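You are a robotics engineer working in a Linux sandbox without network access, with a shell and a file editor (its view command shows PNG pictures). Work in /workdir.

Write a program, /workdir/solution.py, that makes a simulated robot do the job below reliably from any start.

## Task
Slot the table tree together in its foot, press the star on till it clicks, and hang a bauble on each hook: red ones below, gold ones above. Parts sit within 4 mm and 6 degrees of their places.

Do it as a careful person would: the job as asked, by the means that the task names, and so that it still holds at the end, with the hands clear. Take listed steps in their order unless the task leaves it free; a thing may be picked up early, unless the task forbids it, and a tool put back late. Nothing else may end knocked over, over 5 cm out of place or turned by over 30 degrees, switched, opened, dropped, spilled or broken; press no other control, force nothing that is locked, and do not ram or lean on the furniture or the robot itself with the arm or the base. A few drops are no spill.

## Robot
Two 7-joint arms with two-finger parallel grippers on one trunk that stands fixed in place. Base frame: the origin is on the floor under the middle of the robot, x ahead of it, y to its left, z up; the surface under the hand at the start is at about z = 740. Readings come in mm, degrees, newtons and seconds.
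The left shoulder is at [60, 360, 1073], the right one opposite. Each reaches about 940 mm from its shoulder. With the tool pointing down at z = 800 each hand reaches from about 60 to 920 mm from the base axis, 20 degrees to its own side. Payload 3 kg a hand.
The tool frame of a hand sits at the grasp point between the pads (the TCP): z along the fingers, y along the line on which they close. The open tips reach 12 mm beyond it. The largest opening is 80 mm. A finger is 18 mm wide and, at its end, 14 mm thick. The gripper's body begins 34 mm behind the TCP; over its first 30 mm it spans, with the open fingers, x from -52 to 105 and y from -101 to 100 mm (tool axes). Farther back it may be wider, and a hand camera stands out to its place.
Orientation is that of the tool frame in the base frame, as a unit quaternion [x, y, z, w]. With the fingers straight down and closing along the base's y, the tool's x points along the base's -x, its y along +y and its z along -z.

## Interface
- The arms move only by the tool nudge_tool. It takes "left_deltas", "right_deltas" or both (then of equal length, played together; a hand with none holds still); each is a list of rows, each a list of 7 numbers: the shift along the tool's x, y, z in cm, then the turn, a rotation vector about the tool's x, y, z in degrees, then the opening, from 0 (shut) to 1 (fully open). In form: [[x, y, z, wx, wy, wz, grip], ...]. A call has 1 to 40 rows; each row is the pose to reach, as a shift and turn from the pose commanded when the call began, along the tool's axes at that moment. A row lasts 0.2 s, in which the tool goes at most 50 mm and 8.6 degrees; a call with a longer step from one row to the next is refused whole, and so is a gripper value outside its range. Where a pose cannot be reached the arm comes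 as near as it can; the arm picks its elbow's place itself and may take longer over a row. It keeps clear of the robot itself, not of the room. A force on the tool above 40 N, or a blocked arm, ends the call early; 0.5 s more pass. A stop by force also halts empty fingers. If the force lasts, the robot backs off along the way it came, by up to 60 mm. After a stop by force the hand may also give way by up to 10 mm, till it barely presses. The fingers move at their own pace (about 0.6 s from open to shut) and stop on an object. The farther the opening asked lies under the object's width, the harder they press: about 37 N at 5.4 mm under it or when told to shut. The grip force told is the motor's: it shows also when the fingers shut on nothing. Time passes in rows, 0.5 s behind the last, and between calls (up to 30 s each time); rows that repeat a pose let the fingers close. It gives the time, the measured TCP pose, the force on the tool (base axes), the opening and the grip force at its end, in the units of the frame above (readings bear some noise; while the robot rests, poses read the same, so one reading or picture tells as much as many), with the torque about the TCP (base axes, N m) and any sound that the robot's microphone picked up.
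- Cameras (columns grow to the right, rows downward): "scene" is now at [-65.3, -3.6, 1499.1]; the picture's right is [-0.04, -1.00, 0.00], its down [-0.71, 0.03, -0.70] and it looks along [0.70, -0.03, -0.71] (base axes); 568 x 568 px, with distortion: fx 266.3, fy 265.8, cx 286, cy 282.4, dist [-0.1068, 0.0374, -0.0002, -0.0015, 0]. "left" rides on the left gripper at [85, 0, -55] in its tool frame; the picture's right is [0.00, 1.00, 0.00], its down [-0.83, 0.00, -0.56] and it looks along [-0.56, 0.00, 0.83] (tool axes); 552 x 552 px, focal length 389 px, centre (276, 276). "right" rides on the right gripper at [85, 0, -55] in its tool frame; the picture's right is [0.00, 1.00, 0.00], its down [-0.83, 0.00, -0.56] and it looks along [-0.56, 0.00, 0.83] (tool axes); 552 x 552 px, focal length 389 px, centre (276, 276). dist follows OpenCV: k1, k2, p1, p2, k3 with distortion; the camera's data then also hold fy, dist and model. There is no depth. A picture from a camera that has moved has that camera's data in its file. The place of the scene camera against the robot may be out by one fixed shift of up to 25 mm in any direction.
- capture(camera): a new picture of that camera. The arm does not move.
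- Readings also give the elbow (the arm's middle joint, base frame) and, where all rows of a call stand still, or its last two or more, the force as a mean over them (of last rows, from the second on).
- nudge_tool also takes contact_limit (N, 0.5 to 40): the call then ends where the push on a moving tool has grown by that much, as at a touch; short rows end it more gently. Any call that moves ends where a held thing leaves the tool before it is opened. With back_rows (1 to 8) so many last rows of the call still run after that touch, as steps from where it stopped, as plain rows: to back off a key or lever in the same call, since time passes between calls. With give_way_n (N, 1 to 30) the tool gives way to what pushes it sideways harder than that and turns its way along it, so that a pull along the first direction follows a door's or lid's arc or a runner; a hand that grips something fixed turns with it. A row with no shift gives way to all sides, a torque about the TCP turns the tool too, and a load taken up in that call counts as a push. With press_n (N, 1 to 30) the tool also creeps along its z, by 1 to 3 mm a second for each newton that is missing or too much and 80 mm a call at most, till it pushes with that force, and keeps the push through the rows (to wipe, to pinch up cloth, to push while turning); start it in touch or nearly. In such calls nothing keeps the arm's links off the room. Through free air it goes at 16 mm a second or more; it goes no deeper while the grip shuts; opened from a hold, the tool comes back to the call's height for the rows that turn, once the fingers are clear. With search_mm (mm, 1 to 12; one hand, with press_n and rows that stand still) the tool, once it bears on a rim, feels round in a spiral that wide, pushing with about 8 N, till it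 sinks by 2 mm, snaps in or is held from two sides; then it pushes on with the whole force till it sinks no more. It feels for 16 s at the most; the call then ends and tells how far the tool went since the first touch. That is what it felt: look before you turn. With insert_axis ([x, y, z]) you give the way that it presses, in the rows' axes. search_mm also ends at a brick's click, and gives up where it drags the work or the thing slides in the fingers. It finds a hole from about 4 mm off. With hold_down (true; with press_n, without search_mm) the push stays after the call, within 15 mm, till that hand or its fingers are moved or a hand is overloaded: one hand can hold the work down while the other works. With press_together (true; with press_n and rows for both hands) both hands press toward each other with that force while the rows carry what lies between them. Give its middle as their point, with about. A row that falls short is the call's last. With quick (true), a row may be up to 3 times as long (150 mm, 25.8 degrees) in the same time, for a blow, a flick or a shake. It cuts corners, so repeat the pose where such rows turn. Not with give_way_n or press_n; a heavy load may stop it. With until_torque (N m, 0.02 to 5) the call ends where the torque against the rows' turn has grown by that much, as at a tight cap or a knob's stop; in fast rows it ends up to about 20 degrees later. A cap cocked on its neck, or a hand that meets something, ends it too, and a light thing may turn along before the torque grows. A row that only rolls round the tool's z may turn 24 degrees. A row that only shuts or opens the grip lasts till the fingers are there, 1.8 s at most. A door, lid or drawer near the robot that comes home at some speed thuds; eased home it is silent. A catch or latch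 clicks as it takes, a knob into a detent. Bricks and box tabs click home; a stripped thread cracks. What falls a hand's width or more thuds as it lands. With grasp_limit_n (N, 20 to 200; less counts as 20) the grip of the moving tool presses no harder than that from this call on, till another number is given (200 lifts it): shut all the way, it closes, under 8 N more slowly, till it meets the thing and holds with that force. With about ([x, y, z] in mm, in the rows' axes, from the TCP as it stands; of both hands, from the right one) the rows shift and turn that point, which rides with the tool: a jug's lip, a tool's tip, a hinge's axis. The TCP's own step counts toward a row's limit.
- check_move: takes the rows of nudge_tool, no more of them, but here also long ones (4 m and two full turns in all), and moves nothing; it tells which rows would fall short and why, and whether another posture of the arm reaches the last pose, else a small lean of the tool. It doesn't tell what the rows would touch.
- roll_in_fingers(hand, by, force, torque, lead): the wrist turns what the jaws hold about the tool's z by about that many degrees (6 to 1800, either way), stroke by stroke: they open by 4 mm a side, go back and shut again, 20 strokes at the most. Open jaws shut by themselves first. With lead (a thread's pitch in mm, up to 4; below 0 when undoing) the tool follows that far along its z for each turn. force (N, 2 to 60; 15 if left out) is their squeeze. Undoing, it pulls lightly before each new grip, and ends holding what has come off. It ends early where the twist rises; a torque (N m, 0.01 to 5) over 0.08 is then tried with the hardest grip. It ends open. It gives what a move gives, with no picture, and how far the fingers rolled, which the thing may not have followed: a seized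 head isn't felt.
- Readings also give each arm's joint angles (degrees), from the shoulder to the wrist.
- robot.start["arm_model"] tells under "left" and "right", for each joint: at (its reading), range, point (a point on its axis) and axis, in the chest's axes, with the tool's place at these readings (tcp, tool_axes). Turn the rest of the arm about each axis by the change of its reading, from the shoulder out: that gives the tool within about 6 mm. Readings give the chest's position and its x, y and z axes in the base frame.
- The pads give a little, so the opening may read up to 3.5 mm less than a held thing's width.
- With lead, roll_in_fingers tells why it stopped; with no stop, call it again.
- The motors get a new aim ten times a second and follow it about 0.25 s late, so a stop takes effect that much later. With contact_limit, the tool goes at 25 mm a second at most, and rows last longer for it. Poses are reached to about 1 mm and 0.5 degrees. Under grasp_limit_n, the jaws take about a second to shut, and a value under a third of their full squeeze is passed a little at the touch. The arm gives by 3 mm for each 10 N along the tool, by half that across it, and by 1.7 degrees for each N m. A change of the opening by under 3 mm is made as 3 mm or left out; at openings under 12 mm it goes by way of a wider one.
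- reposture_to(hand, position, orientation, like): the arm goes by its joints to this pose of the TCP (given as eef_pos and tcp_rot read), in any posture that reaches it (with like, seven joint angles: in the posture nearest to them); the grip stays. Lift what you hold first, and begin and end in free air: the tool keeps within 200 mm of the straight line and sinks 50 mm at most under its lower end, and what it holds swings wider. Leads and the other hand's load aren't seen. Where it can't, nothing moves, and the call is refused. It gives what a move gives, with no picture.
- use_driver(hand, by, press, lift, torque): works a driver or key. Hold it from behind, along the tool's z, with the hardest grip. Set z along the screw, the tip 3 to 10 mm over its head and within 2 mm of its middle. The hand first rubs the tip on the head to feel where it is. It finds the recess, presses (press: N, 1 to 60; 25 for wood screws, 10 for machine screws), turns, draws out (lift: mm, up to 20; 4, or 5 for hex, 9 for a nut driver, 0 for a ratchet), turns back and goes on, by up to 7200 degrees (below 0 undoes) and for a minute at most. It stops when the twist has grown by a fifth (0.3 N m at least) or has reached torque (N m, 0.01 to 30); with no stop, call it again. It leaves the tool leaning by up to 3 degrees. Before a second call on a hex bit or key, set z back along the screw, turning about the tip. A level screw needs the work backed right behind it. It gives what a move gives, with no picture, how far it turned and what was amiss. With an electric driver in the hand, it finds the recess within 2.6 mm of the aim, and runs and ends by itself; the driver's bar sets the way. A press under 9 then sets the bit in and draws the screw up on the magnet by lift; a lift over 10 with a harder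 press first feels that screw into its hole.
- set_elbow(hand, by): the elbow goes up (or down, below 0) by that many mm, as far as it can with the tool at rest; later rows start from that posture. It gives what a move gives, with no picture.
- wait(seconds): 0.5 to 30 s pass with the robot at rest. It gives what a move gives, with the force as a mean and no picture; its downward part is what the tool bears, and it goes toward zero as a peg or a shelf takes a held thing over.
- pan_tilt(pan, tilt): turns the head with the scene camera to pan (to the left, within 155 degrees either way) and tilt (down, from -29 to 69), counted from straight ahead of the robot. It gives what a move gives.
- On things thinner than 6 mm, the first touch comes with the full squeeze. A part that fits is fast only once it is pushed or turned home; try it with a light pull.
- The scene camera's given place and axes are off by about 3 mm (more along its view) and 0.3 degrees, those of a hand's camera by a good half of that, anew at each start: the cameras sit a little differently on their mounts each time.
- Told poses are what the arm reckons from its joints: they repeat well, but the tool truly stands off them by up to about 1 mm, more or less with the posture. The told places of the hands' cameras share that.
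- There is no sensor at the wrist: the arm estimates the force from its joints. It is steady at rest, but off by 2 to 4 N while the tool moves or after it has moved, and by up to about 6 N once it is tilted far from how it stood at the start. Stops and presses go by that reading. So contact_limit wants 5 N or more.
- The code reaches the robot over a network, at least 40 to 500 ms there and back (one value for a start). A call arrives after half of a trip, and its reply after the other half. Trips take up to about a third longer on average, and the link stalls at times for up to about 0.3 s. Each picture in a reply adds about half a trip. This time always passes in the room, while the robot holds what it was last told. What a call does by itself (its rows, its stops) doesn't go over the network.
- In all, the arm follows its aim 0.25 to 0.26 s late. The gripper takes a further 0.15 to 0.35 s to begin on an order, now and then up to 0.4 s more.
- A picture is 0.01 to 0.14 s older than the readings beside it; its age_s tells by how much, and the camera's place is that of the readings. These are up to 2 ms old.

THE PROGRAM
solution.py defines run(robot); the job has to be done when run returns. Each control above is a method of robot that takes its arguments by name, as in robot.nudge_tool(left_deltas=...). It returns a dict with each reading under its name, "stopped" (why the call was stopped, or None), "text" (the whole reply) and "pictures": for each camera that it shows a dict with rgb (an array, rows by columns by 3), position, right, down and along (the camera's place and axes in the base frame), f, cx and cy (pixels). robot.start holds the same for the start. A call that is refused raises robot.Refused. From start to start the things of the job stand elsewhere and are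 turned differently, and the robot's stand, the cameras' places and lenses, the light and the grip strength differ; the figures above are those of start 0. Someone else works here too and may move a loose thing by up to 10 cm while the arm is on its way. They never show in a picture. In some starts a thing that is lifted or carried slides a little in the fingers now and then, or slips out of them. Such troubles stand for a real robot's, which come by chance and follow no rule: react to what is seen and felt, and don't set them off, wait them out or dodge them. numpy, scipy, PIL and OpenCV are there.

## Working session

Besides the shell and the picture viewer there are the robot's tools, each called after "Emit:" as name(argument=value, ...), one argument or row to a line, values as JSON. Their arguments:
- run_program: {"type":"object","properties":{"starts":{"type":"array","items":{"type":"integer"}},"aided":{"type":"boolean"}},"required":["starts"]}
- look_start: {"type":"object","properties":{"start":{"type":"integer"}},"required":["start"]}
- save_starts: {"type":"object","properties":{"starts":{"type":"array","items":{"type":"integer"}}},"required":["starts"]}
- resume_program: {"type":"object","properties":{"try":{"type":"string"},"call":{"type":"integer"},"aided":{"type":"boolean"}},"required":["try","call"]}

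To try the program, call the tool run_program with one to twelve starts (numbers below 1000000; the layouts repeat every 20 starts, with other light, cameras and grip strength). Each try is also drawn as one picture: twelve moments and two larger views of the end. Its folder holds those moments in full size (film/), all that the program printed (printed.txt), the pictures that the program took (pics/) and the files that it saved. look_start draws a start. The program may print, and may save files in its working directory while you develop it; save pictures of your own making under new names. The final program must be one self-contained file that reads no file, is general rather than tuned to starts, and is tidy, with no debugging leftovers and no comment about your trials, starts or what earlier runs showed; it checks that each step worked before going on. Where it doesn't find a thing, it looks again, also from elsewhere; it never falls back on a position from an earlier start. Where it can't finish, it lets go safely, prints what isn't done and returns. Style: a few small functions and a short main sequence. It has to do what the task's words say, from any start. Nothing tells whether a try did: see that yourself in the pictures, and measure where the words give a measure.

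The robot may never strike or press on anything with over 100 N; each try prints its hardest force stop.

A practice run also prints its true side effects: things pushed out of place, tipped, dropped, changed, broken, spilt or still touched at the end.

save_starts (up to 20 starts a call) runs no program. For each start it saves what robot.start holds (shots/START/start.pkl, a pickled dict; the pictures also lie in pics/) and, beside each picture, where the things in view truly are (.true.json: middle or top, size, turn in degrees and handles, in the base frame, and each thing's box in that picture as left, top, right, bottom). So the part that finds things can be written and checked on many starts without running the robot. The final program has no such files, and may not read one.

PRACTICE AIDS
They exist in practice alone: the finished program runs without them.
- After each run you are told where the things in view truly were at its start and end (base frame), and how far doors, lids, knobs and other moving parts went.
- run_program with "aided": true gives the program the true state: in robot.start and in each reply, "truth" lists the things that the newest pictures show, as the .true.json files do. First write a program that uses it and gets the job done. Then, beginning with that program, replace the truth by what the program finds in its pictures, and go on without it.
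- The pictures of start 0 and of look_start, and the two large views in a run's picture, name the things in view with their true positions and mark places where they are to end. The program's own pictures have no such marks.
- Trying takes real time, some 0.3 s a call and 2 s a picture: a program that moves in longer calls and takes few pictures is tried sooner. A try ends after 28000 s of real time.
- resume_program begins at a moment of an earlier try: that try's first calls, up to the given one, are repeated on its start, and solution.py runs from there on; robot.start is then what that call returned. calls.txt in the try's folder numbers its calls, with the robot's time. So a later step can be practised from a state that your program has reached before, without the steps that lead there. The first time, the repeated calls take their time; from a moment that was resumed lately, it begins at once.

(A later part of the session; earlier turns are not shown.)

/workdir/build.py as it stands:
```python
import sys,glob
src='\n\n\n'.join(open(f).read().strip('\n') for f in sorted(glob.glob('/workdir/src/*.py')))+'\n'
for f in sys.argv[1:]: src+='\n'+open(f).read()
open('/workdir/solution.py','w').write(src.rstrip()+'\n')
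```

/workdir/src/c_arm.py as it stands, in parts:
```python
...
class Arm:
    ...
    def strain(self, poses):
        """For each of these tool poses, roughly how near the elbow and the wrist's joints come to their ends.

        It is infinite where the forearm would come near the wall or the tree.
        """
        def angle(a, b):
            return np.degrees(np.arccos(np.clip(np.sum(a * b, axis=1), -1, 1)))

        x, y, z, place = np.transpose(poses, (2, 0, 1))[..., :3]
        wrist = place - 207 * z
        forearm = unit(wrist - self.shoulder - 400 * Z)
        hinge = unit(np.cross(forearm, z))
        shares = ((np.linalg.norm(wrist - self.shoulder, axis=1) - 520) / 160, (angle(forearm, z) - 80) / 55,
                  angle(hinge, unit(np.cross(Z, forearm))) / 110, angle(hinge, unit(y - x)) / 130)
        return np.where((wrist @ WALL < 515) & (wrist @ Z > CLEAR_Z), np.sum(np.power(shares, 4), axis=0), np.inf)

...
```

```bash
cd /workdir; sed -i 's|angle(hinge, unit(y - x)) / 130|angle(hinge, unit(y - x)) / 110|' src/c_arm.py; cat > dev/plan5.py <<'EOT'
def SAB_PLAN(r):
    yield (r.choice(['four', 'two']), 1), (r.choice([2, 3, 3, 4]), r.uniform(0.2, 1))
EOT
python build.py dev/log.py dev/main.py dev/plan5.py dev/sab.py
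```

```text
(no output)
```

Emit:
run_program(
  starts=[40,41,42,44,45,47],
  aided=true,
)

```text
start 40: the program ran to its end; ended at 588 s after 334 calls; force stops 0; side effects: none; picture: runs/080_start40/film.png
truly, at the start (base frame, mm): tree foot middle [730.0, -47.0, 750.0], turned -164.0 degrees; four-hook tree half middle [837.0, 201.0, 844.0], turned -131.0 degrees; two-hook tree half middle [791.0, 270.0, 850.0], turned -131.0 degrees; hanging bauble middle [489.0, -111.0, 776.0], turned -122.0 degrees; hanging bauble middle [508.0, -194.0, 776.0], turned -122.0 degrees; hanging bauble middle [457.0, -162.0, 776.0], turned -122.0 degrees; hanging bauble middle [540.0, -143.0, 776.0], turned -122.0 degrees; hanging bauble middle [426.0, -213.0, 776.0], turned -122.0 degrees; hanging bauble middle [477.0, -245.0, 776.0], turned -122.0 degrees; tree star middle [559.0, -226.0, 785.0], turned 148.0 degrees; bauble board middle [508.0, -194.0, 751.0], turned -122.0 degrees; tree board middle [818.0, 240.0, 748.0], turned -131.0 degrees
truly, at the end (base frame, mm): tree foot middle [730.0, -47.0, 750.0], turned -164.0 degrees; four-hook tree half middle [682.0, 62.0, 757.0], turned -164.0 degrees; two-hook tree half middle [740.0, 46.0, 760.0], turned 44.0 degrees; hanging bauble middle [489.0, -111.0, 776.0], turned -122.0 degrees; hanging bauble middle [508.0, -194.0, 776.0], turned -122.0 degrees; hanging bauble middle [457.0, -162.0, 776.0], turned -122.0 degrees; hanging bauble middle [540.0, -143.0, 776.0], turned -122.0 degrees; hanging bauble middle [426.0, -213.0, 776.0], turned -122.0 degrees; hanging bauble middle [477.0, -245.0, 776.0], turned -122.0 degrees; tree star middle [559.0, -226.0, 785.0], turned 148.0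 degrees; bauble board middle [508.0, -194.0, 751.0], turned -122.0 degrees
slot_half: stopped in row 21 (left hand): the held thing left the tool; the commanded pose is now the measured
slot_half: the half does not find its slot
slot_half: the tree does not show clearly
slot_half: the tree does not show clearly
slot_half: the tree does not show clearly
slot_half: the tree does not show clearly
Not done: slot the two-hook half in, press the star on, hang a red bauble on the far side, hang a gold bauble

start 41: the program ran to its end; ended at 860 s after 595 calls; force stops 0; side effects: none; picture: runs/080_start41/film.png
truly, at the start (base frame, mm): tree foot middle [702.0, 13.0, 750.0], turned -148.0 degrees; four-hook tree half middle [923.0, 104.0, 844.0], turned -153.0 degrees; two-hook tree half middle [905.0, 185.0, 850.0], turned -153.0 degrees; hanging bauble middle [460.0, -58.0, 776.0], turned -99.0 degrees; hanging bauble middle [510.0, -126.0, 776.0], turned -99.0 degrees; hanging bauble middle [451.0, -117.0, 776.0], turned -99.0 degrees; hanging bauble middle [520.0, -67.0, 776.0], turned -99.0 degrees; hanging bauble middle [442.0, -176.0, 776.0], turned -99.0 degrees; hanging bauble middle [501.0, -185.0, 776.0], turned -99.0 degrees; tree star middle [570.0, -135.0, 785.0], turned 171.0 degrees; bauble board middle [510.0, -126.0, 751.0], turned -99.0 degrees; tree board middle [918.0, 147.0, 748.0], turned -153.0 degrees
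truly, at the end (base frame, mm): tree foot middle [699.0, 15.0, 750.0], turned -144.0 degrees; four-hook tree half middle [700.0, 15.0, 846.0], turned -144.0 degrees; two-hook tree half middle [693.0, 23.0, 852.0], turned 126.0 degrees; hanging bauble middle [654.0, 78.0, 795.0], turned 126.0 degrees; hanging bauble middle [639.0, -30.0, 795.0], turned -144.0 degrees; hanging bauble middle [750.0, 52.0, 855.0], turned 37.0 degrees; hanging bauble middle [650.0, -23.0, 855.0], turned -144.0 degrees; hanging bauble middle [761.0, 60.0, 795.0], turned 38.0 degrees; hanging bauble middle [663.0, 64.0, 855.0], turned 126.0 degrees; tree star middle [700.0, 15.0, 975.0], turned 85.0 degrees; bauble board middle [511.0, -126.0, 751.0], turned -99.0 degrees
DROP: slot_half call 77 from [870.2  86.6 903. ]
slot_half: the held thing left the tool
right_tree: it is no longer where it was seen
right_tree: it is no longer where it was seen
right_tree: it is no longer where it was seen
The tree is done.

start 42: the program ran to its end; ended at 761 s after 509 calls; force stops 0; side effects: none; picture: runs/080_start42/film.png
truly, at the start (base frame, mm): tree foot middle [706.0, 0.0, 750.0], turned -141.0 degrees; four-hook tree half middle [789.0, 175.0, 844.0], turned -149.0 degrees; two-hook tree half middle [766.0, 254.0, 850.0], turned -149.0 degrees; hanging bauble middle [485.0, -49.0, 776.0], turned -129.0 degrees; hanging bauble middle [493.0, -134.0, 776.0], turned -129.0 degrees; hanging bauble middle [447.0, -96.0, 776.0], turned -129.0 degrees; hanging bauble middle [531.0, -88.0, 776.0], turned -129.0 degrees; hanging bauble middle [408.0, -142.0, 776.0], turned -129.0 degrees; hanging bauble middle [455.0, -180.0, 776.0], turned -129.0 degrees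; tree star middle [539.0, -172.0, 785.0], turned 141.0 degrees; bauble board middle [493.0, -134.0, 751.0], turned -129.0 degrees; tree board middle [782.0, 217.0, 748.0], turned -149.0 degrees
truly, at the end (base frame, mm): tree foot middle [706.0, -2.0, 750.0], turned -141.0 degrees; four-hook tree half middle [706.0, -2.0, 846.0], turned -140.0 degrees; two-hook tree half middle [699.0, 6.0, 852.0], turned 128.0 degrees; hanging bauble middle [647.0, -51.0, 795.0], turned -140.0 degrees; hanging bauble middle [658.0, 58.0, 795.0], turned 128.0 degrees; hanging bauble middle [666.0, 48.0, 855.0], turned 128.0 degrees; hanging bauble middle [658.0, -44.0, 856.0], turned -140.0 degrees; hanging bauble middle [765.0, 46.0, 795.0], turned 40.0 degrees; hanging bauble middle [755.0, 38.0, 855.0], turned 40.0 degrees; tree star middle [706.0, -2.0, 975.0], turned 77.0 degrees; bauble board middle [493.0, -134.0, 751.0], turned -129.0 degrees
DROP: slot_half call 58 from [757.4 143.5 904.5]
slot_half: the held thing left the tool
The tree is done.

start 44: the program ran to its end; ended at 904 s after 580 calls; force stops 0; side effects: none; picture: runs/080_start44/film.png
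truly, at the start (base frame, mm): tree foot middle [722.0, 8.0, 750.0], turned -146.0 degrees; four-hook tree half middle [858.0, 118.0, 844.0], turned -167.0 degrees; two-hook tree half middle [861.0, 201.0, 850.0], turned -167.0 degrees; hanging bauble middle [605.0, -95.0, 776.0], turned -154.0 degrees; hanging bauble middle [577.0, -175.0, 776.0], turned -154.0 degrees; hanging bauble middle [551.0, -121.0, 776.0], turned -154.0 degrees; hanging bauble middle [631.0, -149.0, 776.0], turned -154.0 degrees; hanging bauble middle [497.0, -147.0, 776.0], turned -154.0 degrees; hanging bauble middle [523.0, -201.0, 776.0], turned -154.0 degrees; tree star middle [604.0, -229.0, 785.0], turned 116.0 degrees; bauble board middle [577.0, -175.0, 751.0], turned -154.0 degrees; tree board middle [865.0, 161.0, 748.0], turned -167.0 degrees
truly, at the end (base frame, mm): tree foot middle [720.0, 8.0, 750.0], turned -147.0 degrees; four-hook tree half middle [719.0, 8.0, 846.0], turned 33.0 degrees; two-hook tree half middle [713.0, 17.0, 852.0], turned 122.0 degrees; hanging bauble middle [656.0, -34.0, 796.0], turned -148.0 degrees; hanging bauble middle [678.0, 71.0, 796.0], turned 123.0 degrees; hanging bauble middle [685.0, 59.0, 856.0], turned 120.0 degrees; hanging bauble middle [667.0, -27.0, 856.0], turned -149.0 degrees; hanging bauble middle [784.0, 49.0, 795.0], turned 37.0 degrees; hanging bauble middle [772.0, 41.0, 855.0], turned 34.0 degrees; tree star middle [719.0, 8.0, 975.0], turned 78.0 degrees; bauble board middle [577.0, -175.0, 751.0], turned -154.0 degrees
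DROP: slot_half call 58 from [830.3  93.  883.4]
slot_half: the held thing left the tool
The tree is done.

start 45: the program ran to its end; ended at 440 s after 229 calls; force stops 0; side effects: none; picture: runs/080_start45/film.png
truly, at the start (base frame, mm): tree foot middle [700.0, 18.0, 750.0], turned -148.0 degrees; four-hook tree half middle [871.0, 138.0, 844.0], turned -164.0 degrees; two-hook tree half middle [869.0, 220.0, 850.0], turned -164.0 degrees; hanging bauble middle [501.0, -26.0, 776.0], turned -150.0 degrees; hanging bauble middle [479.0, -108.0, 776.0], turned -150.0 degrees; hanging bauble middle [449.0, -56.0, 776.0], turned -150.0 degrees; hanging bauble middle [531.0, -79.0, 776.0], turned -150.0 degrees; hanging bauble middle [397.0, -86.0, 776.0], turned -150.0 degrees; hanging bauble middle [426.0, -138.0, 776.0], turned -150.0 degrees; tree star middle [508.0, -160.0, 785.0], turned 120.0 degrees; bauble board middle [479.0, -108.0, 751.0], turned -150.0 degrees; tree board middle [875.0, 180.0, 748.0], turned -164.0 degrees
truly, at the end (base frame, mm): tree foot middle [700.0, 18.0, 750.0], turned -148.0 degrees; four-hook tree half middle [700.0, 18.0, 846.0], turned -148.0 degrees; two-hook tree half middle [1100.0, 149.0, 742.0], turned -54.0 degrees; hanging bauble middle [501.0, -26.0, 776.0], turned -150.0 degrees; hanging bauble middle [479.0, -108.0, 776.0], turned -150.0 degrees; hanging bauble middle [449.0, -56.0, 776.0], turned -150.0 degrees; hanging bauble middle [531.0, -79.0, 776.0], turned -150.0 degrees; hanging bauble middle [397.0, -86.0, 776.0], turned -150.0 degrees; hanging bauble middle [426.0, -138.0, 776.0], turned -150.0 degrees; tree star middle [508.0, -160.0, 785.0], turned 120.0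 degrees; bauble board middle [479.0, -108.0, 751.0], turned -150.0 degrees
DROP: slot_half call 103 from [848.3 191.5 904.7]
slot_half: the held thing left the tool
slot_half: the hands do not get at the half
slot_half: the hands do not get at the half
slot_half: the hands do not get at the half
slot_half: the hands do not get at the half
slot_half: the hands do not get at the half
Not done: slot the two-hook half in, press the star on, hang a red bauble on the far side, hang a gold bauble

start 47: the program ran to its end; ended at 996 s after 563 calls; force stops 1, the hardest at 40 N; side effects: none; picture: runs/080_start47/film.png
truly, at the start (base frame, mm): tree foot middle [677.0, 4.0, 750.0], turned -114.0 degrees; four-hook tree half middle [930.0, 73.0, 844.0], turned -146.0 degrees; two-hook tree half middle [904.0, 152.0, 850.0], turned -146.0 degrees; hanging bauble middle [525.0, -77.0, 776.0], turned -118.0 degrees; hanging bauble middle [549.0, -158.0, 776.0], turned -118.0 degrees; hanging bauble middle [496.0, -130.0, 776.0], turned -118.0 degrees; hanging bauble middle [577.0, -105.0, 776.0], turned -118.0 degrees; hanging bauble middle [468.0, -182.0, 776.0], turned -118.0 degrees; hanging bauble middle [521.0, -211.0, 776.0], turned -118.0 degrees; tree star middle [602.0, -187.0, 785.0], turned 152.0 degrees; bauble board middle [549.0, -158.0, 751.0], turned -118.0 degrees; tree board middle [922.0, 115.0, 748.0], turned -146.0 degrees
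truly, at the end (base frame, mm): tree foot middle [679.0, 3.0, 750.0], turned -115.0 degrees; four-hook tree half middle [679.0, 3.0, 846.0], turned -114.0 degrees; two-hook tree half middle [669.0, 8.0, 852.0], turned 155.0 degrees; hanging bauble middle [648.0, -67.0, 795.0], turned -115.0 degrees; hanging bauble middle [608.0, 36.0, 795.0], turned 156.0 degrees; hanging bauble middle [621.0, 30.0, 855.0], turned 155.0 degrees; hanging bauble middle [655.0, -54.0, 856.0], turned -110.0 degrees; hanging bauble middle [710.0, 73.0, 795.0], turned 68.0 degrees; hanging bauble middle [705.0, 62.0, 855.0], turned 69.0 degrees; tree star middle [679.0, 3.0, 975.0], turned 79.0 degrees; bauble board middle [549.0, -158.0, 751.0], turned -118.0 degrees
DROP: slot_half call 79 from [697.7  76.1 974.4]
slot_half: the held thing left the tool
right_tree: stopped in row 2 (right hand): the arm was blocked (hand on something outside); the commanded pose
right_tree: stopped in row 2 (right hand): the force on the tool passed its limit at 40 N (the readings are fr
right_tree: stopped in row 4 (right hand): the arm was blocked (forearm on something outside); the commanded p
The tree is done.
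```

```bash
cd /workdir && ls && wc -l src/*.py && ls -d */ | head -30 && cat dev/lg3.sh dev/lg4.sh && ls runs 2>/dev/null | tail -12
```

```text
build.py
dev
final_candidate1.py
final_candidate2.py
pics
runs
shots
solution.py
src
src_bak1
src_bak2
src_bak3
src_bak4
src_bak5
src_bak6
src_bak7
start0
tab.py
  254 src/a_geometry.py
  253 src/b_vision.py
  297 src/c_arm.py
  183 src/d_find.py
   59 src/d_g_stand.py
  275 src/e_tree.py
  102 src/f_star.py
  222 src/g_baubles.py
  125 src/h_main.py
 1770 total
dev/
pics/
runs/
shots/
src/
src_bak1/
src_bak2/
src_bak3/
src_bak4/
src_bak5/
src_bak6/
src_bak7/
start0/
#!/bin/bash
grep -v "capture\|inhand\|across\|sight_hook\|fit[0-9]* hangs\|elbow\|reposture\|hung .* 0.0$" /workdir/runs/$1/log.txt | sed -n "/${2:-==}/,\$p" | awk '/ check /{c++; next} c{print "  (" c " checks failed)"; c=0} !/^  #[0-9]+ t=/ || /stopped|heard/' | sed 's/F=[^]]*]//; s/ q=\[[^]]*\]//; s/stopped in row.*asked.*/touch/; s/the commanded pose.*//; s/fit_halves \([0-9.]*\) four \(\[[^]]*\]\) yaw \([-0-9.]*\).*/tree \1 \2 \3/; s/spot_baubles//; s/\.[0-9]\([] ,]\)/\1/g; s/  */ /g' | cut -c1-${3:-150}
#!/bin/bash
sed -n "/${2:-==}/,\$p" /workdir/runs/$1/log.txt | grep -v "capture\|fit[0-9]\|GRIP" | sed 's/F=[^]]*]//; s/hand would fall short: row [0-9, ]*//; s/(1 is at the shoulder)//; s/another posture.*/+/; s/the commanded pose.*//; s/hardest press of base.*//; s/\.[0-9]\([] ,]\)/\1/g; s/  */ /g' | cut -c1-170 | head -${3:-60}
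078_start33
078_start34
078_start35
078_start36
078_start39
079_start32
080_start40
080_start41
080_start42
080_start44
080_start45
080_start47
```

```bash
cd /workdir && cat src/a_geometry.py src/b_vision.py
```

```text
"""Slots the table tree together, presses its star on and hangs its six baubles.

Lengths are in mm and angles in degrees. A pose is a 4 x 4 matrix in the base frame.
"""
import copy
import itertools

import cv2
import numpy as np
from scipy.spatial import KDTree
from scipy.spatial.transform import Rotation

# ---------------------------------------------------------------- geometry

X, Y, Z = np.eye(3)
CORNERS = np.array(list(itertools.product((-1, 1), repeat=3)))
RANDOM = np.random.default_rng(0)


def unit(v):
    return v / np.linalg.norm(v, axis=-1, keepdims=True)


def heading(angle):
    return np.array([np.cos(np.radians(angle)), np.sin(np.radians(angle)), 0.0])


def bearing(v):
    return np.degrees(np.arctan2(v[1], v[0]))


def wrap(angle, period=360):
    return (angle + period / 2) % period - period / 2


def pose(place=(0, 0, 0), turn=(0, 0, 0)):
    """The pose with this place and this rotation vector."""
    T = np.eye(4)
    T[:3, :3] = Rotation.from_rotvec(np.radians(turn)).as_matrix()
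    T[:3, 3] = place
    return T


def random_poses(n, place, spread):
    """Poses that are turned anyhow and scattered about this place."""
    poses = np.tile(np.eye(4), (n, 1, 1))
    poses[:, :3, :3] = Rotation.from_quat(RANDOM.normal(size=(n, 4))).as_matrix()
    poses[:, :3, 3] = RANDOM.normal(place, spread, (n, 3))
    return poses


def upright(place, yaw):
    return pose(place, yaw * Z)


def place_of(T):
    return T[:3, 3]


def yaw_of(T):
    return bearing(T[:3, 0])


def turn_of(T):
    return np.degrees(Rotation.from_matrix(T[:3, :3]).as_rotvec())


def tilt_of(T):
    return np.degrees(np.arccos(np.clip(T[2, 2], -1, 1)))


def inverse(T):
    return np.linalg.inv(T)


def carry(T, points):
    return points @ T[:3, :3].T + T[:3, 3]


def shifted(T, by):
    return pose(by) @ T


def turned(T, angle, pivot):
    """This pose, turned about the upright through the pivot."""
    return upright(pivot, angle) @ shifted(T, -pivot)


def apart(A, B):
    """Distance and angle between two poses."""
    D = inverse(A) @ B
    return np.linalg.norm(place_of(D)), np.linalg.norm(turn_of(D))


def gap(a, b):
    """The least distance between two sets of points."""
    return KDTree(a).query(b)[0].min()


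def between(start, ways, step, turn):
    """Poses from start through ways, at most step mm and turn degrees apart."""
    out = []
    for goal in ways:
        far, angle = apart(start, goal)
        D = inverse(start) @ goal
        n = int(max(1, np.ceil(far / step), np.ceil(angle / turn)))
        out += [start @ pose(place_of(D) * k / n, turn_of(D) * k / n) for k in range(1, n + 1)]
        start = goal
    return out


def tool(place, yaw, lean):
    """Tool pose that faces yaw with the camera behind, the fingers swung forward from straight down by lean."""
    return upright(place, yaw) @ pose(turn=(180 - lean) * Y)


# ---------------------------------------------------------------- the parts

class Sheet:
    """An outline in the x-z plane with a thickness along y, told from its surroundings by a colour."""

    def __init__(self, loops, thickness, colour, spacing, face_only=False):
        self.loops = [np.insert(np.array(loop, float), 1, 0, axis=1) for loop in loops]
        self.half, self.colour, self.face_only = thickness / 2, colour, face_only
        points, along = [], []
        for loop in self.loops:
            for a, b in zip(loop, np.roll(loop, -1, axis=0)):
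                n = max(1, int(np.linalg.norm(b - a) / spacing))
                points += [a + (b - a) * (k + 0.5) / n for k in range(n)]
                along += [unit(b - a)] * n
        self.points, self.along = np.array(points), np.array(along)
        self.outward = np.cross(Y, self.along)
        self.bulk = np.vstack([self.loops[0] + side * self.half * Y for side in (1, -1)])

    def covers(self, T):
        """Whether this pose lies well inside the outline."""
        return cv2.pointPolygonTest(np.float32(self.loops[0][:, ::2]), (T[0, 3], T[2, 3]), True) > 1.5

    def edges(self, eye):
        """Points of the outline as seen from eye, with its direction and the way out of the colour."""
        side = np.full(len(self.points), np.sign(eye[1]))
        if not self.face_only:
            side[np.sum((eye - self.points) * self.outward, axis=1) > 0] *= -1
        points = self.points + np.outer(side * self.half, Y)
        facing = np.abs(unit(eye - points)[:, 1]) > (0.12 if self.face_only else 0)
        return points[facing], self.along[facing], self.outward[facing]


class Ball:
    def __init__(self, radius, colour):
        self.radius, self.colour = radius, colour
        self.bulk = radius * unit(np.array([way for way in itertools.product((-1, 0, 1), repeat=3) if any(way)]))

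    def edges(self, eye):
        sight, sine = unit(eye), self.radius / np.linalg.norm(eye)
        a = unit(np.cross(sight, [0.31, 0.17, 0.93]))
        b = np.cross(sight, a)
        angles = np.linspace(0, 2 * np.pi, 48, endpoint=False)[:, None]
        outward = a * np.cos(angles) + b * np.sin(angles)
        return self.radius * (sine * sight + np.sqrt(1 - sine ** 2) * outward), np.cross(sight, outward), outward


class Tube:
    """The lower end of an upright tube, seen from above or from the side."""

    def __init__(self, radius, height, colour):
        self.radius, self.height, self.colour = radius, height, colour
        self.bulk = CORNERS * (radius, radius, height) + height * Z

    def edges(self, eye):
        wide = np.degrees(np.arccos(self.radius / np.linalg.norm(eye[:2])))
        sides = [(heading(bearing(eye) + a), z) for a in (wide, -wide) for z in np.arange(1.5, self.height, 0.7)]
        rim = [heading(bearing(eye) + a) for a in range(-50, 51, 10)]
        edges = [(self.radius * out + z * Z, Z, out) for out, z in sides]
        edges += [(self.radius * out, np.cross(Z, out), -Z) for out in rim]
        return map(np.array, zip(*edges))


def mirrored(right, left):
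    return right + [(-x, z) for x, z in reversed(left)]


def circle(radius, n):
    return [tuple(radius * heading(360 * k / n)[:2]) for k in range(n)]


def hook(tip, z):
    return [(tip, z), (tip, z + 7), (tip - 3, z + 7), (tip - 3, z + 4), (tip - 11, z + 4), (tip - 11, z + 7)]


# A half's frame lies under the middle of its trunk, with x toward its hooks.
TRUNK, CROWN = [(20.5, 0), (22, 2), (22, 66)], [(18, 166), (34, 166), (7, 200)]
HOOKED = TRUNK + hook(83.5, 66) + [(57.8, 73), (26, 126)] + hook(69.5, 126) + [(42.75, 133)] + CROWN
PLAIN = TRUNK + [(62, 66), (26, 126), (48, 126)] + CROWN
TOP_SLOT, LOW_SLOT = [(4.8, 200), (2.8, 196), (2.8, 100)], [(2.8, 100), (2.8, 4), (4.8, 0)]
PEG = [(2.5, 200), (2.5, 211), (1.5, 212)]
FOUR = Sheet([mirrored(HOOKED + TOP_SLOT, HOOKED + TOP_SLOT)], 5, 'green', 3, True)
TWO = Sheet([mirrored(LOW_SLOT + HOOKED + PEG, LOW_SLOT + PLAIN + PEG)], 5, 'green', 3, True)
NOTCH = {'red': np.array([76.5, 0, 70]), 'gold': np.array([62.5, 0, 130])}
TREE_TOP, PEG_TOP = 200, 212

# The rack's frame lies under its middle, level with the floor of its slots.
RACK_BLOCK = CORNERS * (105, 85, 12)
IN_RACK = {FOUR: pose((16, 40, 0)), TWO: pose((-16, -40, 0))}
IN_FOOT = {FOUR: pose(), TWO: pose(turn=-90 * Z)}

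# The foot's frame lies in the middle of its cross, level with the floor of its slots.
FOOT_HALF, FOOT_DEPTH = 50, 15
FOOT_BLOCK = CORNERS * (FOOT_HALF, FOOT_HALF, FOOT_DEPTH)
CROSS = [(2.75, -22.5), (2.75, -2.75), (22.5, -2.75), (22.5, 2.75), (2.75, 2.75), (2.75, 22.5)]
FOOT_TOP = Sheet([mirrored([(50, -50), (50, 50)], [(50, -50), (50, 50)]), mirrored(CROSS, CROSS)[::-1]],
                 0, 'white', 2.5, True)

# The star's frame lies under its socket; a bauble's lies in its ball, with x along its ring's axis.
STAR_POINTS = [tuple((10.8 if k % 2 == 0 else 24) * heading(36 * k - 90)[:2] + (0, 34)) for k in range(10)]
STAR, SOCKET = Sheet([STAR_POINTS], 8, 'gold', 2), Tube(7, 11, 'gold')
STAR_SHADOW = Sheet([[(7, 0), (7, 18.9), *STAR_POINTS[1:], (-7, 18.9), (-7, 0)]], 8, 'gold', 3)
RING = Sheet([circle(10, 32), circle(7.5, 24)[::-1]], 3, 'gold', 3)
RING_HOLE, BALL_DROP, BALL_RADIUS = 7.5, 23.3, 12.8
RING_PLACE = pose(BALL_DROP * Z, 90 * Z)
BALLS = {colour: Ball(BALL_RADIUS, colour) for colour in NOTCH}

# The board's frame lies in the middle of its top.
BOARD_BLOCK, SEAT_HEIGHT, STAR_SEAT = CORNERS * (95, 95, 8) - 8 * Z, 10, (0, 60, 0)
BOARD_PEG = CORNERS * (3, 3, 12) + STAR_SEAT
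SEATS = {'red': np.array([(0, 0, 0), (60, -60, 0), (-60, -60, 0)]),
         'gold': np.array([(60, 0, 0), (-60, 0, 0), (0, -60, 0)])}

# A model is a list of shapes, each with its pose in the thing's frame.
FOOT_MODEL = [(FOOT_TOP, pose((0, 0, FOOT_DEPTH), 90 * X))]
STAR_MODEL = [(STAR, pose()), (SOCKET, pose())]
TABLE_Z = 740
RACK_Z, FOOT_Z, BOARD_Z = TABLE_Z + 4, TABLE_Z + 6, TABLE_Z + 16
BALL_Z = BOARD_Z + SEAT_HEIGHT


def model(*shapes):
    return [(shape, pose()) for shape in shapes]


def bulk_of(shapes, T):
    """Points round each shape of a thing at this pose."""
    return [carry(T @ local, shape.bulk) for shape, local in shapes]


def rim_of(half, T):
    """Points round each bit of the outline of a half at this pose."""
    return list(carry(T, half.points[:, None] + CORNERS * (1, 4, 0)))


def bauble_model(colour):
    return [(BALLS[colour], pose()), (RING, RING_PLACE)]


# ---------------------------------------------------------------- vision

CONTRAST = {'green': 0.10, 'white': 0.10, 'gold': 0.08, 'red': 0.15}


class View:
    """A picture, its camera and a map for each colour of the parts."""

    def __init__(self, picture, mount=None):
        axes = Rotation.from_matrix(np.transpose([picture[k] for k in ('right', 'down', 'along')]))
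        self.told = pose(picture['position'], np.degrees(axes.as_rotvec()))
        self.pose = self.told if mount is None else self.told @ mount
        self.focal = np.array([picture['f'], picture.get('fy', picture['f'])])
        self.centre = np.array([picture['cx'], picture['cy']]) - 0.5
        self.dist = np.array(picture.get('dist', np.zeros(5)), float)
        rgb = cv2.GaussianBlur(np.asarray(picture['rgb'], np.float32), (0, 0), 0.6)
        r, g, b = cv2.split(np.log(rgb + 8))
        self.maps = {'green': -rgb[..., 0] / 128, 'white': rgb[..., 2] / 128,
                     'red': r - g, 'gold': g - b - 0.6 * (r - g)}
        self.masks = {'green': (r - g < -0.13) & (g - b > 0.13),
                      'white': (np.abs(r - b) < 0.3) & (rgb[..., 2] > 60),
                      'red': r - g > 0.62, 'gold': (self.maps['gold'] > 0.39) & (r - g > -0.05)}
        self.tinged = dict(self.masks, green=(r - g < 0.1) & (g - b > 0.1))
        self.blind = np.zeros(rgb.shape[:2], np.uint8)

    def project(self, points, camera=None):
        camera = self.pose if camera is None else camera
        p = (points - place_of(camera)) @ camera[:3, :3]
        x, y = np.moveaxis(p[..., :2] / np.maximum(p[..., 2:], 5), -1, 0)
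        if self.dist.any():
            k1, k2, p1, p2, k3 = self.dist
            s = np.minimum(x * x + y * y, 3)
            g = 1 + s * (k1 + s * (k2 + s * k3))
            x, y = x * g + 2 * p1 * x * y + p2 * (s + 2 * x * x), y * g + p1 * (s + 2 * y * y) + 2 * p2 * x * y
        return np.stack([x, y], axis=-1) * self.focal + self.centre

    def at_height(self, pixel, z):
        """The point at height z that shows at this pixel."""
        xy = (np.array(pixel, float) - self.centre) / self.focal
        xy = cv2.undistortPoints(xy.reshape(1, 1, 2), np.eye(3), self.dist).ravel()
        ray = self.pose[:3, :3] @ np.append(xy, 1)
        return place_of(self.pose) + ray * (z - self.pose[2, 3]) / min(ray[2], -1e-3)

    def scale(self, point):
        """Pixels per mm at this point."""
        return self.focal[0] / max((point - place_of(self.pose)) @ self.pose[:3, 2], 20)

    def silhouette(self, sheet, T):
        mask = np.zeros_like(self.blind)
        front, back = (self.project(carry(T, sheet.loops[0] + side * sheet.half * Y)) for side in (1, -1))
        for polygon in (front, back, (front + back) / 2):
            cv2.fillPoly(mask, [np.int32(polygon.round())], 1)
        return mask

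    def hide(self, points):
        """Marks the convex hull of these points as covered."""
        cv2.fillPoly(self.blind, [cv2.convexHull(np.int32(self.project(points)))], 1)

    def hide_thing(self, shapes, T):
        for points in bulk_of(shapes, T):
            self.hide((points[:, None] + 2 * CORNERS).reshape(-1, 3))


def sample(image, pixels, border=0.0):
    pixels = np.float32(pixels)
    grid = pixels.reshape(len(pixels), -1, 2)
    values = cv2.remap(np.float32(image), grid[..., 0], grid[..., 1], cv2.INTER_LINEAR, borderValue=border)
    return values.reshape(pixels.shape[:-1])


def in_sight(view, points, covers):
    """Which points lie in the picture, free of the fingers, of the table and of the covering sheets."""
    pixels = view.project(points)
    free = sample(view.blind, pixels, 1.0) == 0
    free &= np.all((pixels > 3) & (pixels < np.array(view.blind.shape[::-1]) - 4), axis=1)
    for sheet, T in covers:
        eye, y = carry(inverse(T), place_of(view.pose))[1], carry(inverse(T), points)[:, 1]
        behind = (y * eye < 0) | (np.abs(y) < 8) | (abs(eye) < 8)
        free &= ~(behind & (sample(cv2.dilate(view.silhouette(sheet, T), np.ones((7, 7))), pixels) > 0))
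    return free


def trace(view, shapes, T, reach, covers, floor):
    """Looks for the model's edges within reach (mm) of where pose T puts them.

    Gives the model's points, the edge normals in the picture, and how far along these the edge lies (or NaN).
    """
    found = [(np.zeros((0, 3)), np.zeros((0, 2)), np.zeros(0))]
    for shape, local in shapes:
        S = T @ local
        points, along, outward = shape.edges(carry(inverse(S), place_of(view.pose)))
        if not len(points):
            continue
        keep = in_sight(view, carry(S, points), covers) & (carry(S, points)[:, 2] > floor)
        if not keep.any():
            continue
        points, along, outward = points[keep], along[keep], outward[keep]
        pixels = view.project(carry(S, points))
        tangent = unit(view.project(carry(S, points + 0.1 * along)) - pixels + 1e-9)
        normal = tangent[:, ::-1] * (1, -1)
        normal *= np.sign(np.sum((view.project(carry(S, points + 0.1 * outward)) - pixels) * normal, 1))[:, None]
        span = np.ceil(max(reach * view.scale(place_of(S)), 2))
        steps = np.arange(-span - 2.5, span + 3, 0.5)
        line = pixels[:, None] + steps[:, None] * normal[:, None]
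        values = sum(sample(view.maps[shape.colour], line + k * tangent[:, None], np.nan) for k in (-1, 0, 1)) / 3
        drop = np.nan_to_num(values[:, :-4] - values[:, 4:])
        inside = sum(sample(view.tinged[shape.colour], line[:, 3:-3] - k * normal[:, None]) for k in (1, 2, 3)) > 0.4
        steps, peak = steps[3:-3], drop[:, 1:-1]
        good = (peak >= drop[:, :-2]) & (peak > drop[:, 2:]) & (peak > CONTRAST[shape.colour]) & inside
        rows, best = np.arange(len(peak)), np.argmax(good * peak / (1 + (steps / span) ** 2), axis=1)
        a, b, c = (drop[rows, best + k] for k in range(3))
        offset = steps[best] + 0.25 * (a - c) / np.minimum(a - 2 * b + c, -1e-9)
        found.append((carry(local, points), normal,
                      np.where(good[rows, best], np.sum(pixels * normal, axis=1) + offset, np.nan)))
    return [np.concatenate(column) for column in zip(*found)]


def fit(views, shapes, guess, spread, reach, covers=(), floor=TABLE_Z, mount_spread=(0,) * 6):
    """Refines a pose on the edges in the views. Spreads tell how far each of its six parts may be off.

    Gives the pose, the share of the edges in sight that agree with it, and the mount of the views' camera.
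    Blur moves all edges in or out alike, which the last of the unknowns takes up.
    """
    spread, x = np.array([*spread, *mount_spread, 0.5], float), np.zeros(13)
    free = np.flatnonzero(spread)
    cameras = [view.pose for view in views]

    def poses(x):
        v = x * spread
        return guess @ pose(v[:3], v[3:6]), pose(v[6:9], v[9:12])

    def misses(x):
        T, mount = poses(x)
        each = [np.sum(view.project(carry(T, points), camera @ mount) * normal, axis=1) - edge
                for view, camera, (points, normal, edge) in zip(views, cameras, traces)]
        return np.concatenate(each) + x[12] * spread[12]

    for share in (1, 0.7, 0.4, 0.2, 0.1):
        traces = [trace(view, shapes, poses(x)[0], reach * share, covers, floor) for view in views]
        softness = max(0.5, 0.3 * reach * share * views[0].scale(place_of(guess)))
        for _ in range(4):
            miss = misses(x)
            seen = np.isfinite(miss)
            slope = np.array([(misses(x + 1e-3 * np.eye(13)[k]) - miss)[seen] * 1e3 for k in free])
            weighted = slope / (1 + (miss[seen] / softness) ** 2) ** 2
            x[free] -= np.linalg.solve(weighted @ slope.T + np.eye(len(free)), weighted @ miss[seen] + x[free])
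        for view, camera in zip(views, cameras):
            view.pose = camera @ poses(x)[1]
    agree = np.abs(misses(x)) < max(1.2, 0.7 * views[-1].scale(place_of(guess)))
    return poses(x)[0], agree.sum() / max(len(agree), 25), inverse(views[0].told) @ views[0].pose


def blobs(view, colour, z):
    """Patches of a colour near the robot: their place if they lie at height z, and their area in square mm."""
    _, _, stats, centres = cv2.connectedComponentsWithStats(np.uint8(view.masks[colour]) & (1 - view.blind))
    found = [(view.at_height(centre, z), area) for centre, area in zip(centres[1:], stats[1:, 4]) if area >= 5]
    return [(p, area / view.scale(p) ** 2) for p, area in found if 200 < p[0] and np.hypot(*p[:2]) < 1150]


def level_grid(z, cell):
    return np.stack(np.meshgrid(np.arange(250, 1100, cell), np.arange(-550, 550, cell), z), axis=-1)[:, :, 0]


def spot_balls(view, colour):
    """Rough centres of the balls of this colour that lie about on the table."""
    grid = level_grid(BALL_Z, 2)
    disc = cv2.getStructuringElement(cv2.MORPH_ELLIPSE, (15, 15))
    filled = cv2.filter2D(sample(view.masks[colour] > view.blind, view.project(grid)), -1, disc / disc.sum())
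    filled = cv2.GaussianBlur(filled, (0, 0), 1.5)
    return list(grid[(filled > 0.44) & (filled == cv2.dilate(filled, disc))])


def spot_foot(view):
    """Rough pose of the foot, a white square with a dark cross, and how well it matches."""
    cell = 2.5
    grid = level_grid(FOOT_Z + FOOT_DEPTH, cell)
    pixels = view.project(grid)
    seen = sample(1 - view.blind, pixels) > 0.99
    light = sample(view.maps['white'], pixels) * seen
    white = sample(view.masks['white'], pixels) * seen
    plan = np.stack(np.meshgrid(*[np.arange(-32, 33) * cell] * 2, 0), axis=-1)[:, :, 0]
    best = (0, None)
    for yaw in range(0, 90, 5):
        far, near = (f(np.abs(carry(upright((0, 0, 0), -yaw), plan)[..., :2]), axis=-1) for f in (np.max, np.min))
        square = cv2.GaussianBlur(np.float32(far < FOOT_HALF), (0, 0), 1)
        cross = cv2.GaussianBlur(np.float32((far < 22.5) & (near < 2.75)), (0, 0), 1)[20:-20, 20:-20]
        score = cv2.matchTemplate(light, -cross, cv2.TM_CCOEFF_NORMED)[20:-20, 20:-20].clip(0)
        score *= cv2.matchTemplate(light + 0.5 * white, square, cv2.TM_CCOEFF_NORMED).clip(0)
        row, column = np.unravel_index(np.argmax(score), score.shape)
        if score[row, column] > best[0]:
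            best = (score[row, column], upright(grid[row + 32, column + 32] - FOOT_DEPTH * Z, yaw))
    return best[1], best[0]


def spot_sheets(view, seats, z, middle):
    """Rough poses of upright sheets that stand in these seats at height z, from their colour: the likeliest first."""
    colour = next(iter(seats)).colour
    mask = np.uint8(view.masks[colour]) & (1 - view.blind)

    def overlap(x, y, yaw):
        drawn = sum(view.silhouette(sheet, upright((x, y, z), yaw) @ seat) for sheet, seat in seats.items()) > 0
        left, top, width, height = cv2.boundingRect(np.uint8(drawn))
        rim = max(width, height) // 8
        box = np.s_[max(top - rim, 0):top + height + rim, max(left - rim, 0):left + width + rim]
        both, either = drawn[box] & mask[box], (drawn[box] | mask[box]) > view.blind[box]
        return np.count_nonzero(both) / (np.count_nonzero(either) + 50)

    def climb(at):
        score, at = overlap(*at), np.array(at)
        for step in (1, 0.5, 0.25, 0.1):
            moves = step * np.vstack([np.eye(3), -np.eye(3)]) * (middle / 6, middle / 6, 16)
            while (best := max((overlap(*(at + move)), tuple(at + move)) for move in moves))[0] > score:
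                score, at = best[0], np.array(best[1])
        return score, tuple(at)

    patches = sorted(blobs(view, colour, z + middle), key=lambda blob: -blob[1])[:4]
    seeds = [(*(p + middle / 3 * move)[:2], yaw) for p, _ in patches for yaw in range(0, 360, 20)
             for move in (0 * X, X, -X, Y, -Y)]
    found = sorted(map(climb, sorted(seeds, key=lambda seed: -overlap(*seed))[:8]), reverse=True)
    return [upright((x, y, z), yaw) for score, (x, y, yaw) in found if score > 0.45]


def guess_poses(views, sheet, local, places, wander):
    """Poses of a thing that lies anyhow at one of these places, from the colour of its sheet: the likeliest first.

    The sheet has the pose local in the thing's frame. Random poses climb to where its outline parts the colours best.
    """
    random, every = np.random.default_rng(0), len(sheet.points) // 60 + 1
    size = np.linalg.norm(carry(local, sheet.points), axis=-1).max()

    def contrast(turns, places, share):
        blur, depth = share * size / 12, max(1, share * np.ptp(sheet.points[:, 2]) / 30)
        probes = [carry(local, (sheet.points + out * depth * sheet.outward)[::every]) for out in (-1.2, 2)]
        points = np.einsum('nij,kpj->nkpi', turns.as_matrix(), probes) + places[:, None, None]
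        total = 0.1 * np.minimum(points[:, 0, :, 2].min(axis=1) - TABLE_Z + 2, 0) / blur
        for view in views:
            pixels = view.project(points)
            soft = sample(cv2.GaussianBlur(np.float32(view.masks[sheet.colour]), (0, 0),
                                           blur * view.scale(places[0])), pixels)
            total += np.mean((soft[:, 0] - soft[:, 1]) * (sample(view.blind, pixels[:, 0], 1.0) == 0), axis=1)
        return total

    turns = Rotation.from_quat(random.normal(size=(3000, 4)))
    places = random.choice(places, 3000) + wander * random.normal(size=(3000, 3))
    for share, kept in zip(np.geomspace(1, 0.15, 12), np.geomspace(120, 8, 12).astype(int)):
        parents = np.argsort(-contrast(turns, places, share))[:kept].repeat(16)
        stir = share * random.normal(size=(2, len(parents), 3)) * (np.arange(len(parents)) % 16 > 0)[:, None]
        turns, places = Rotation.from_rotvec(0.15 * stir[0]) * turns[parents], places[parents] + wander * stir[1]
        best = contrast(turns, places, share).reshape(kept, 16).argmax(axis=1) + 16 * np.arange(kept)
        turns, places = turns[best], places[best]
    return [pose(place, np.degrees(turn)) for place, turn in zip(places, turns.as_rotvec())]
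```

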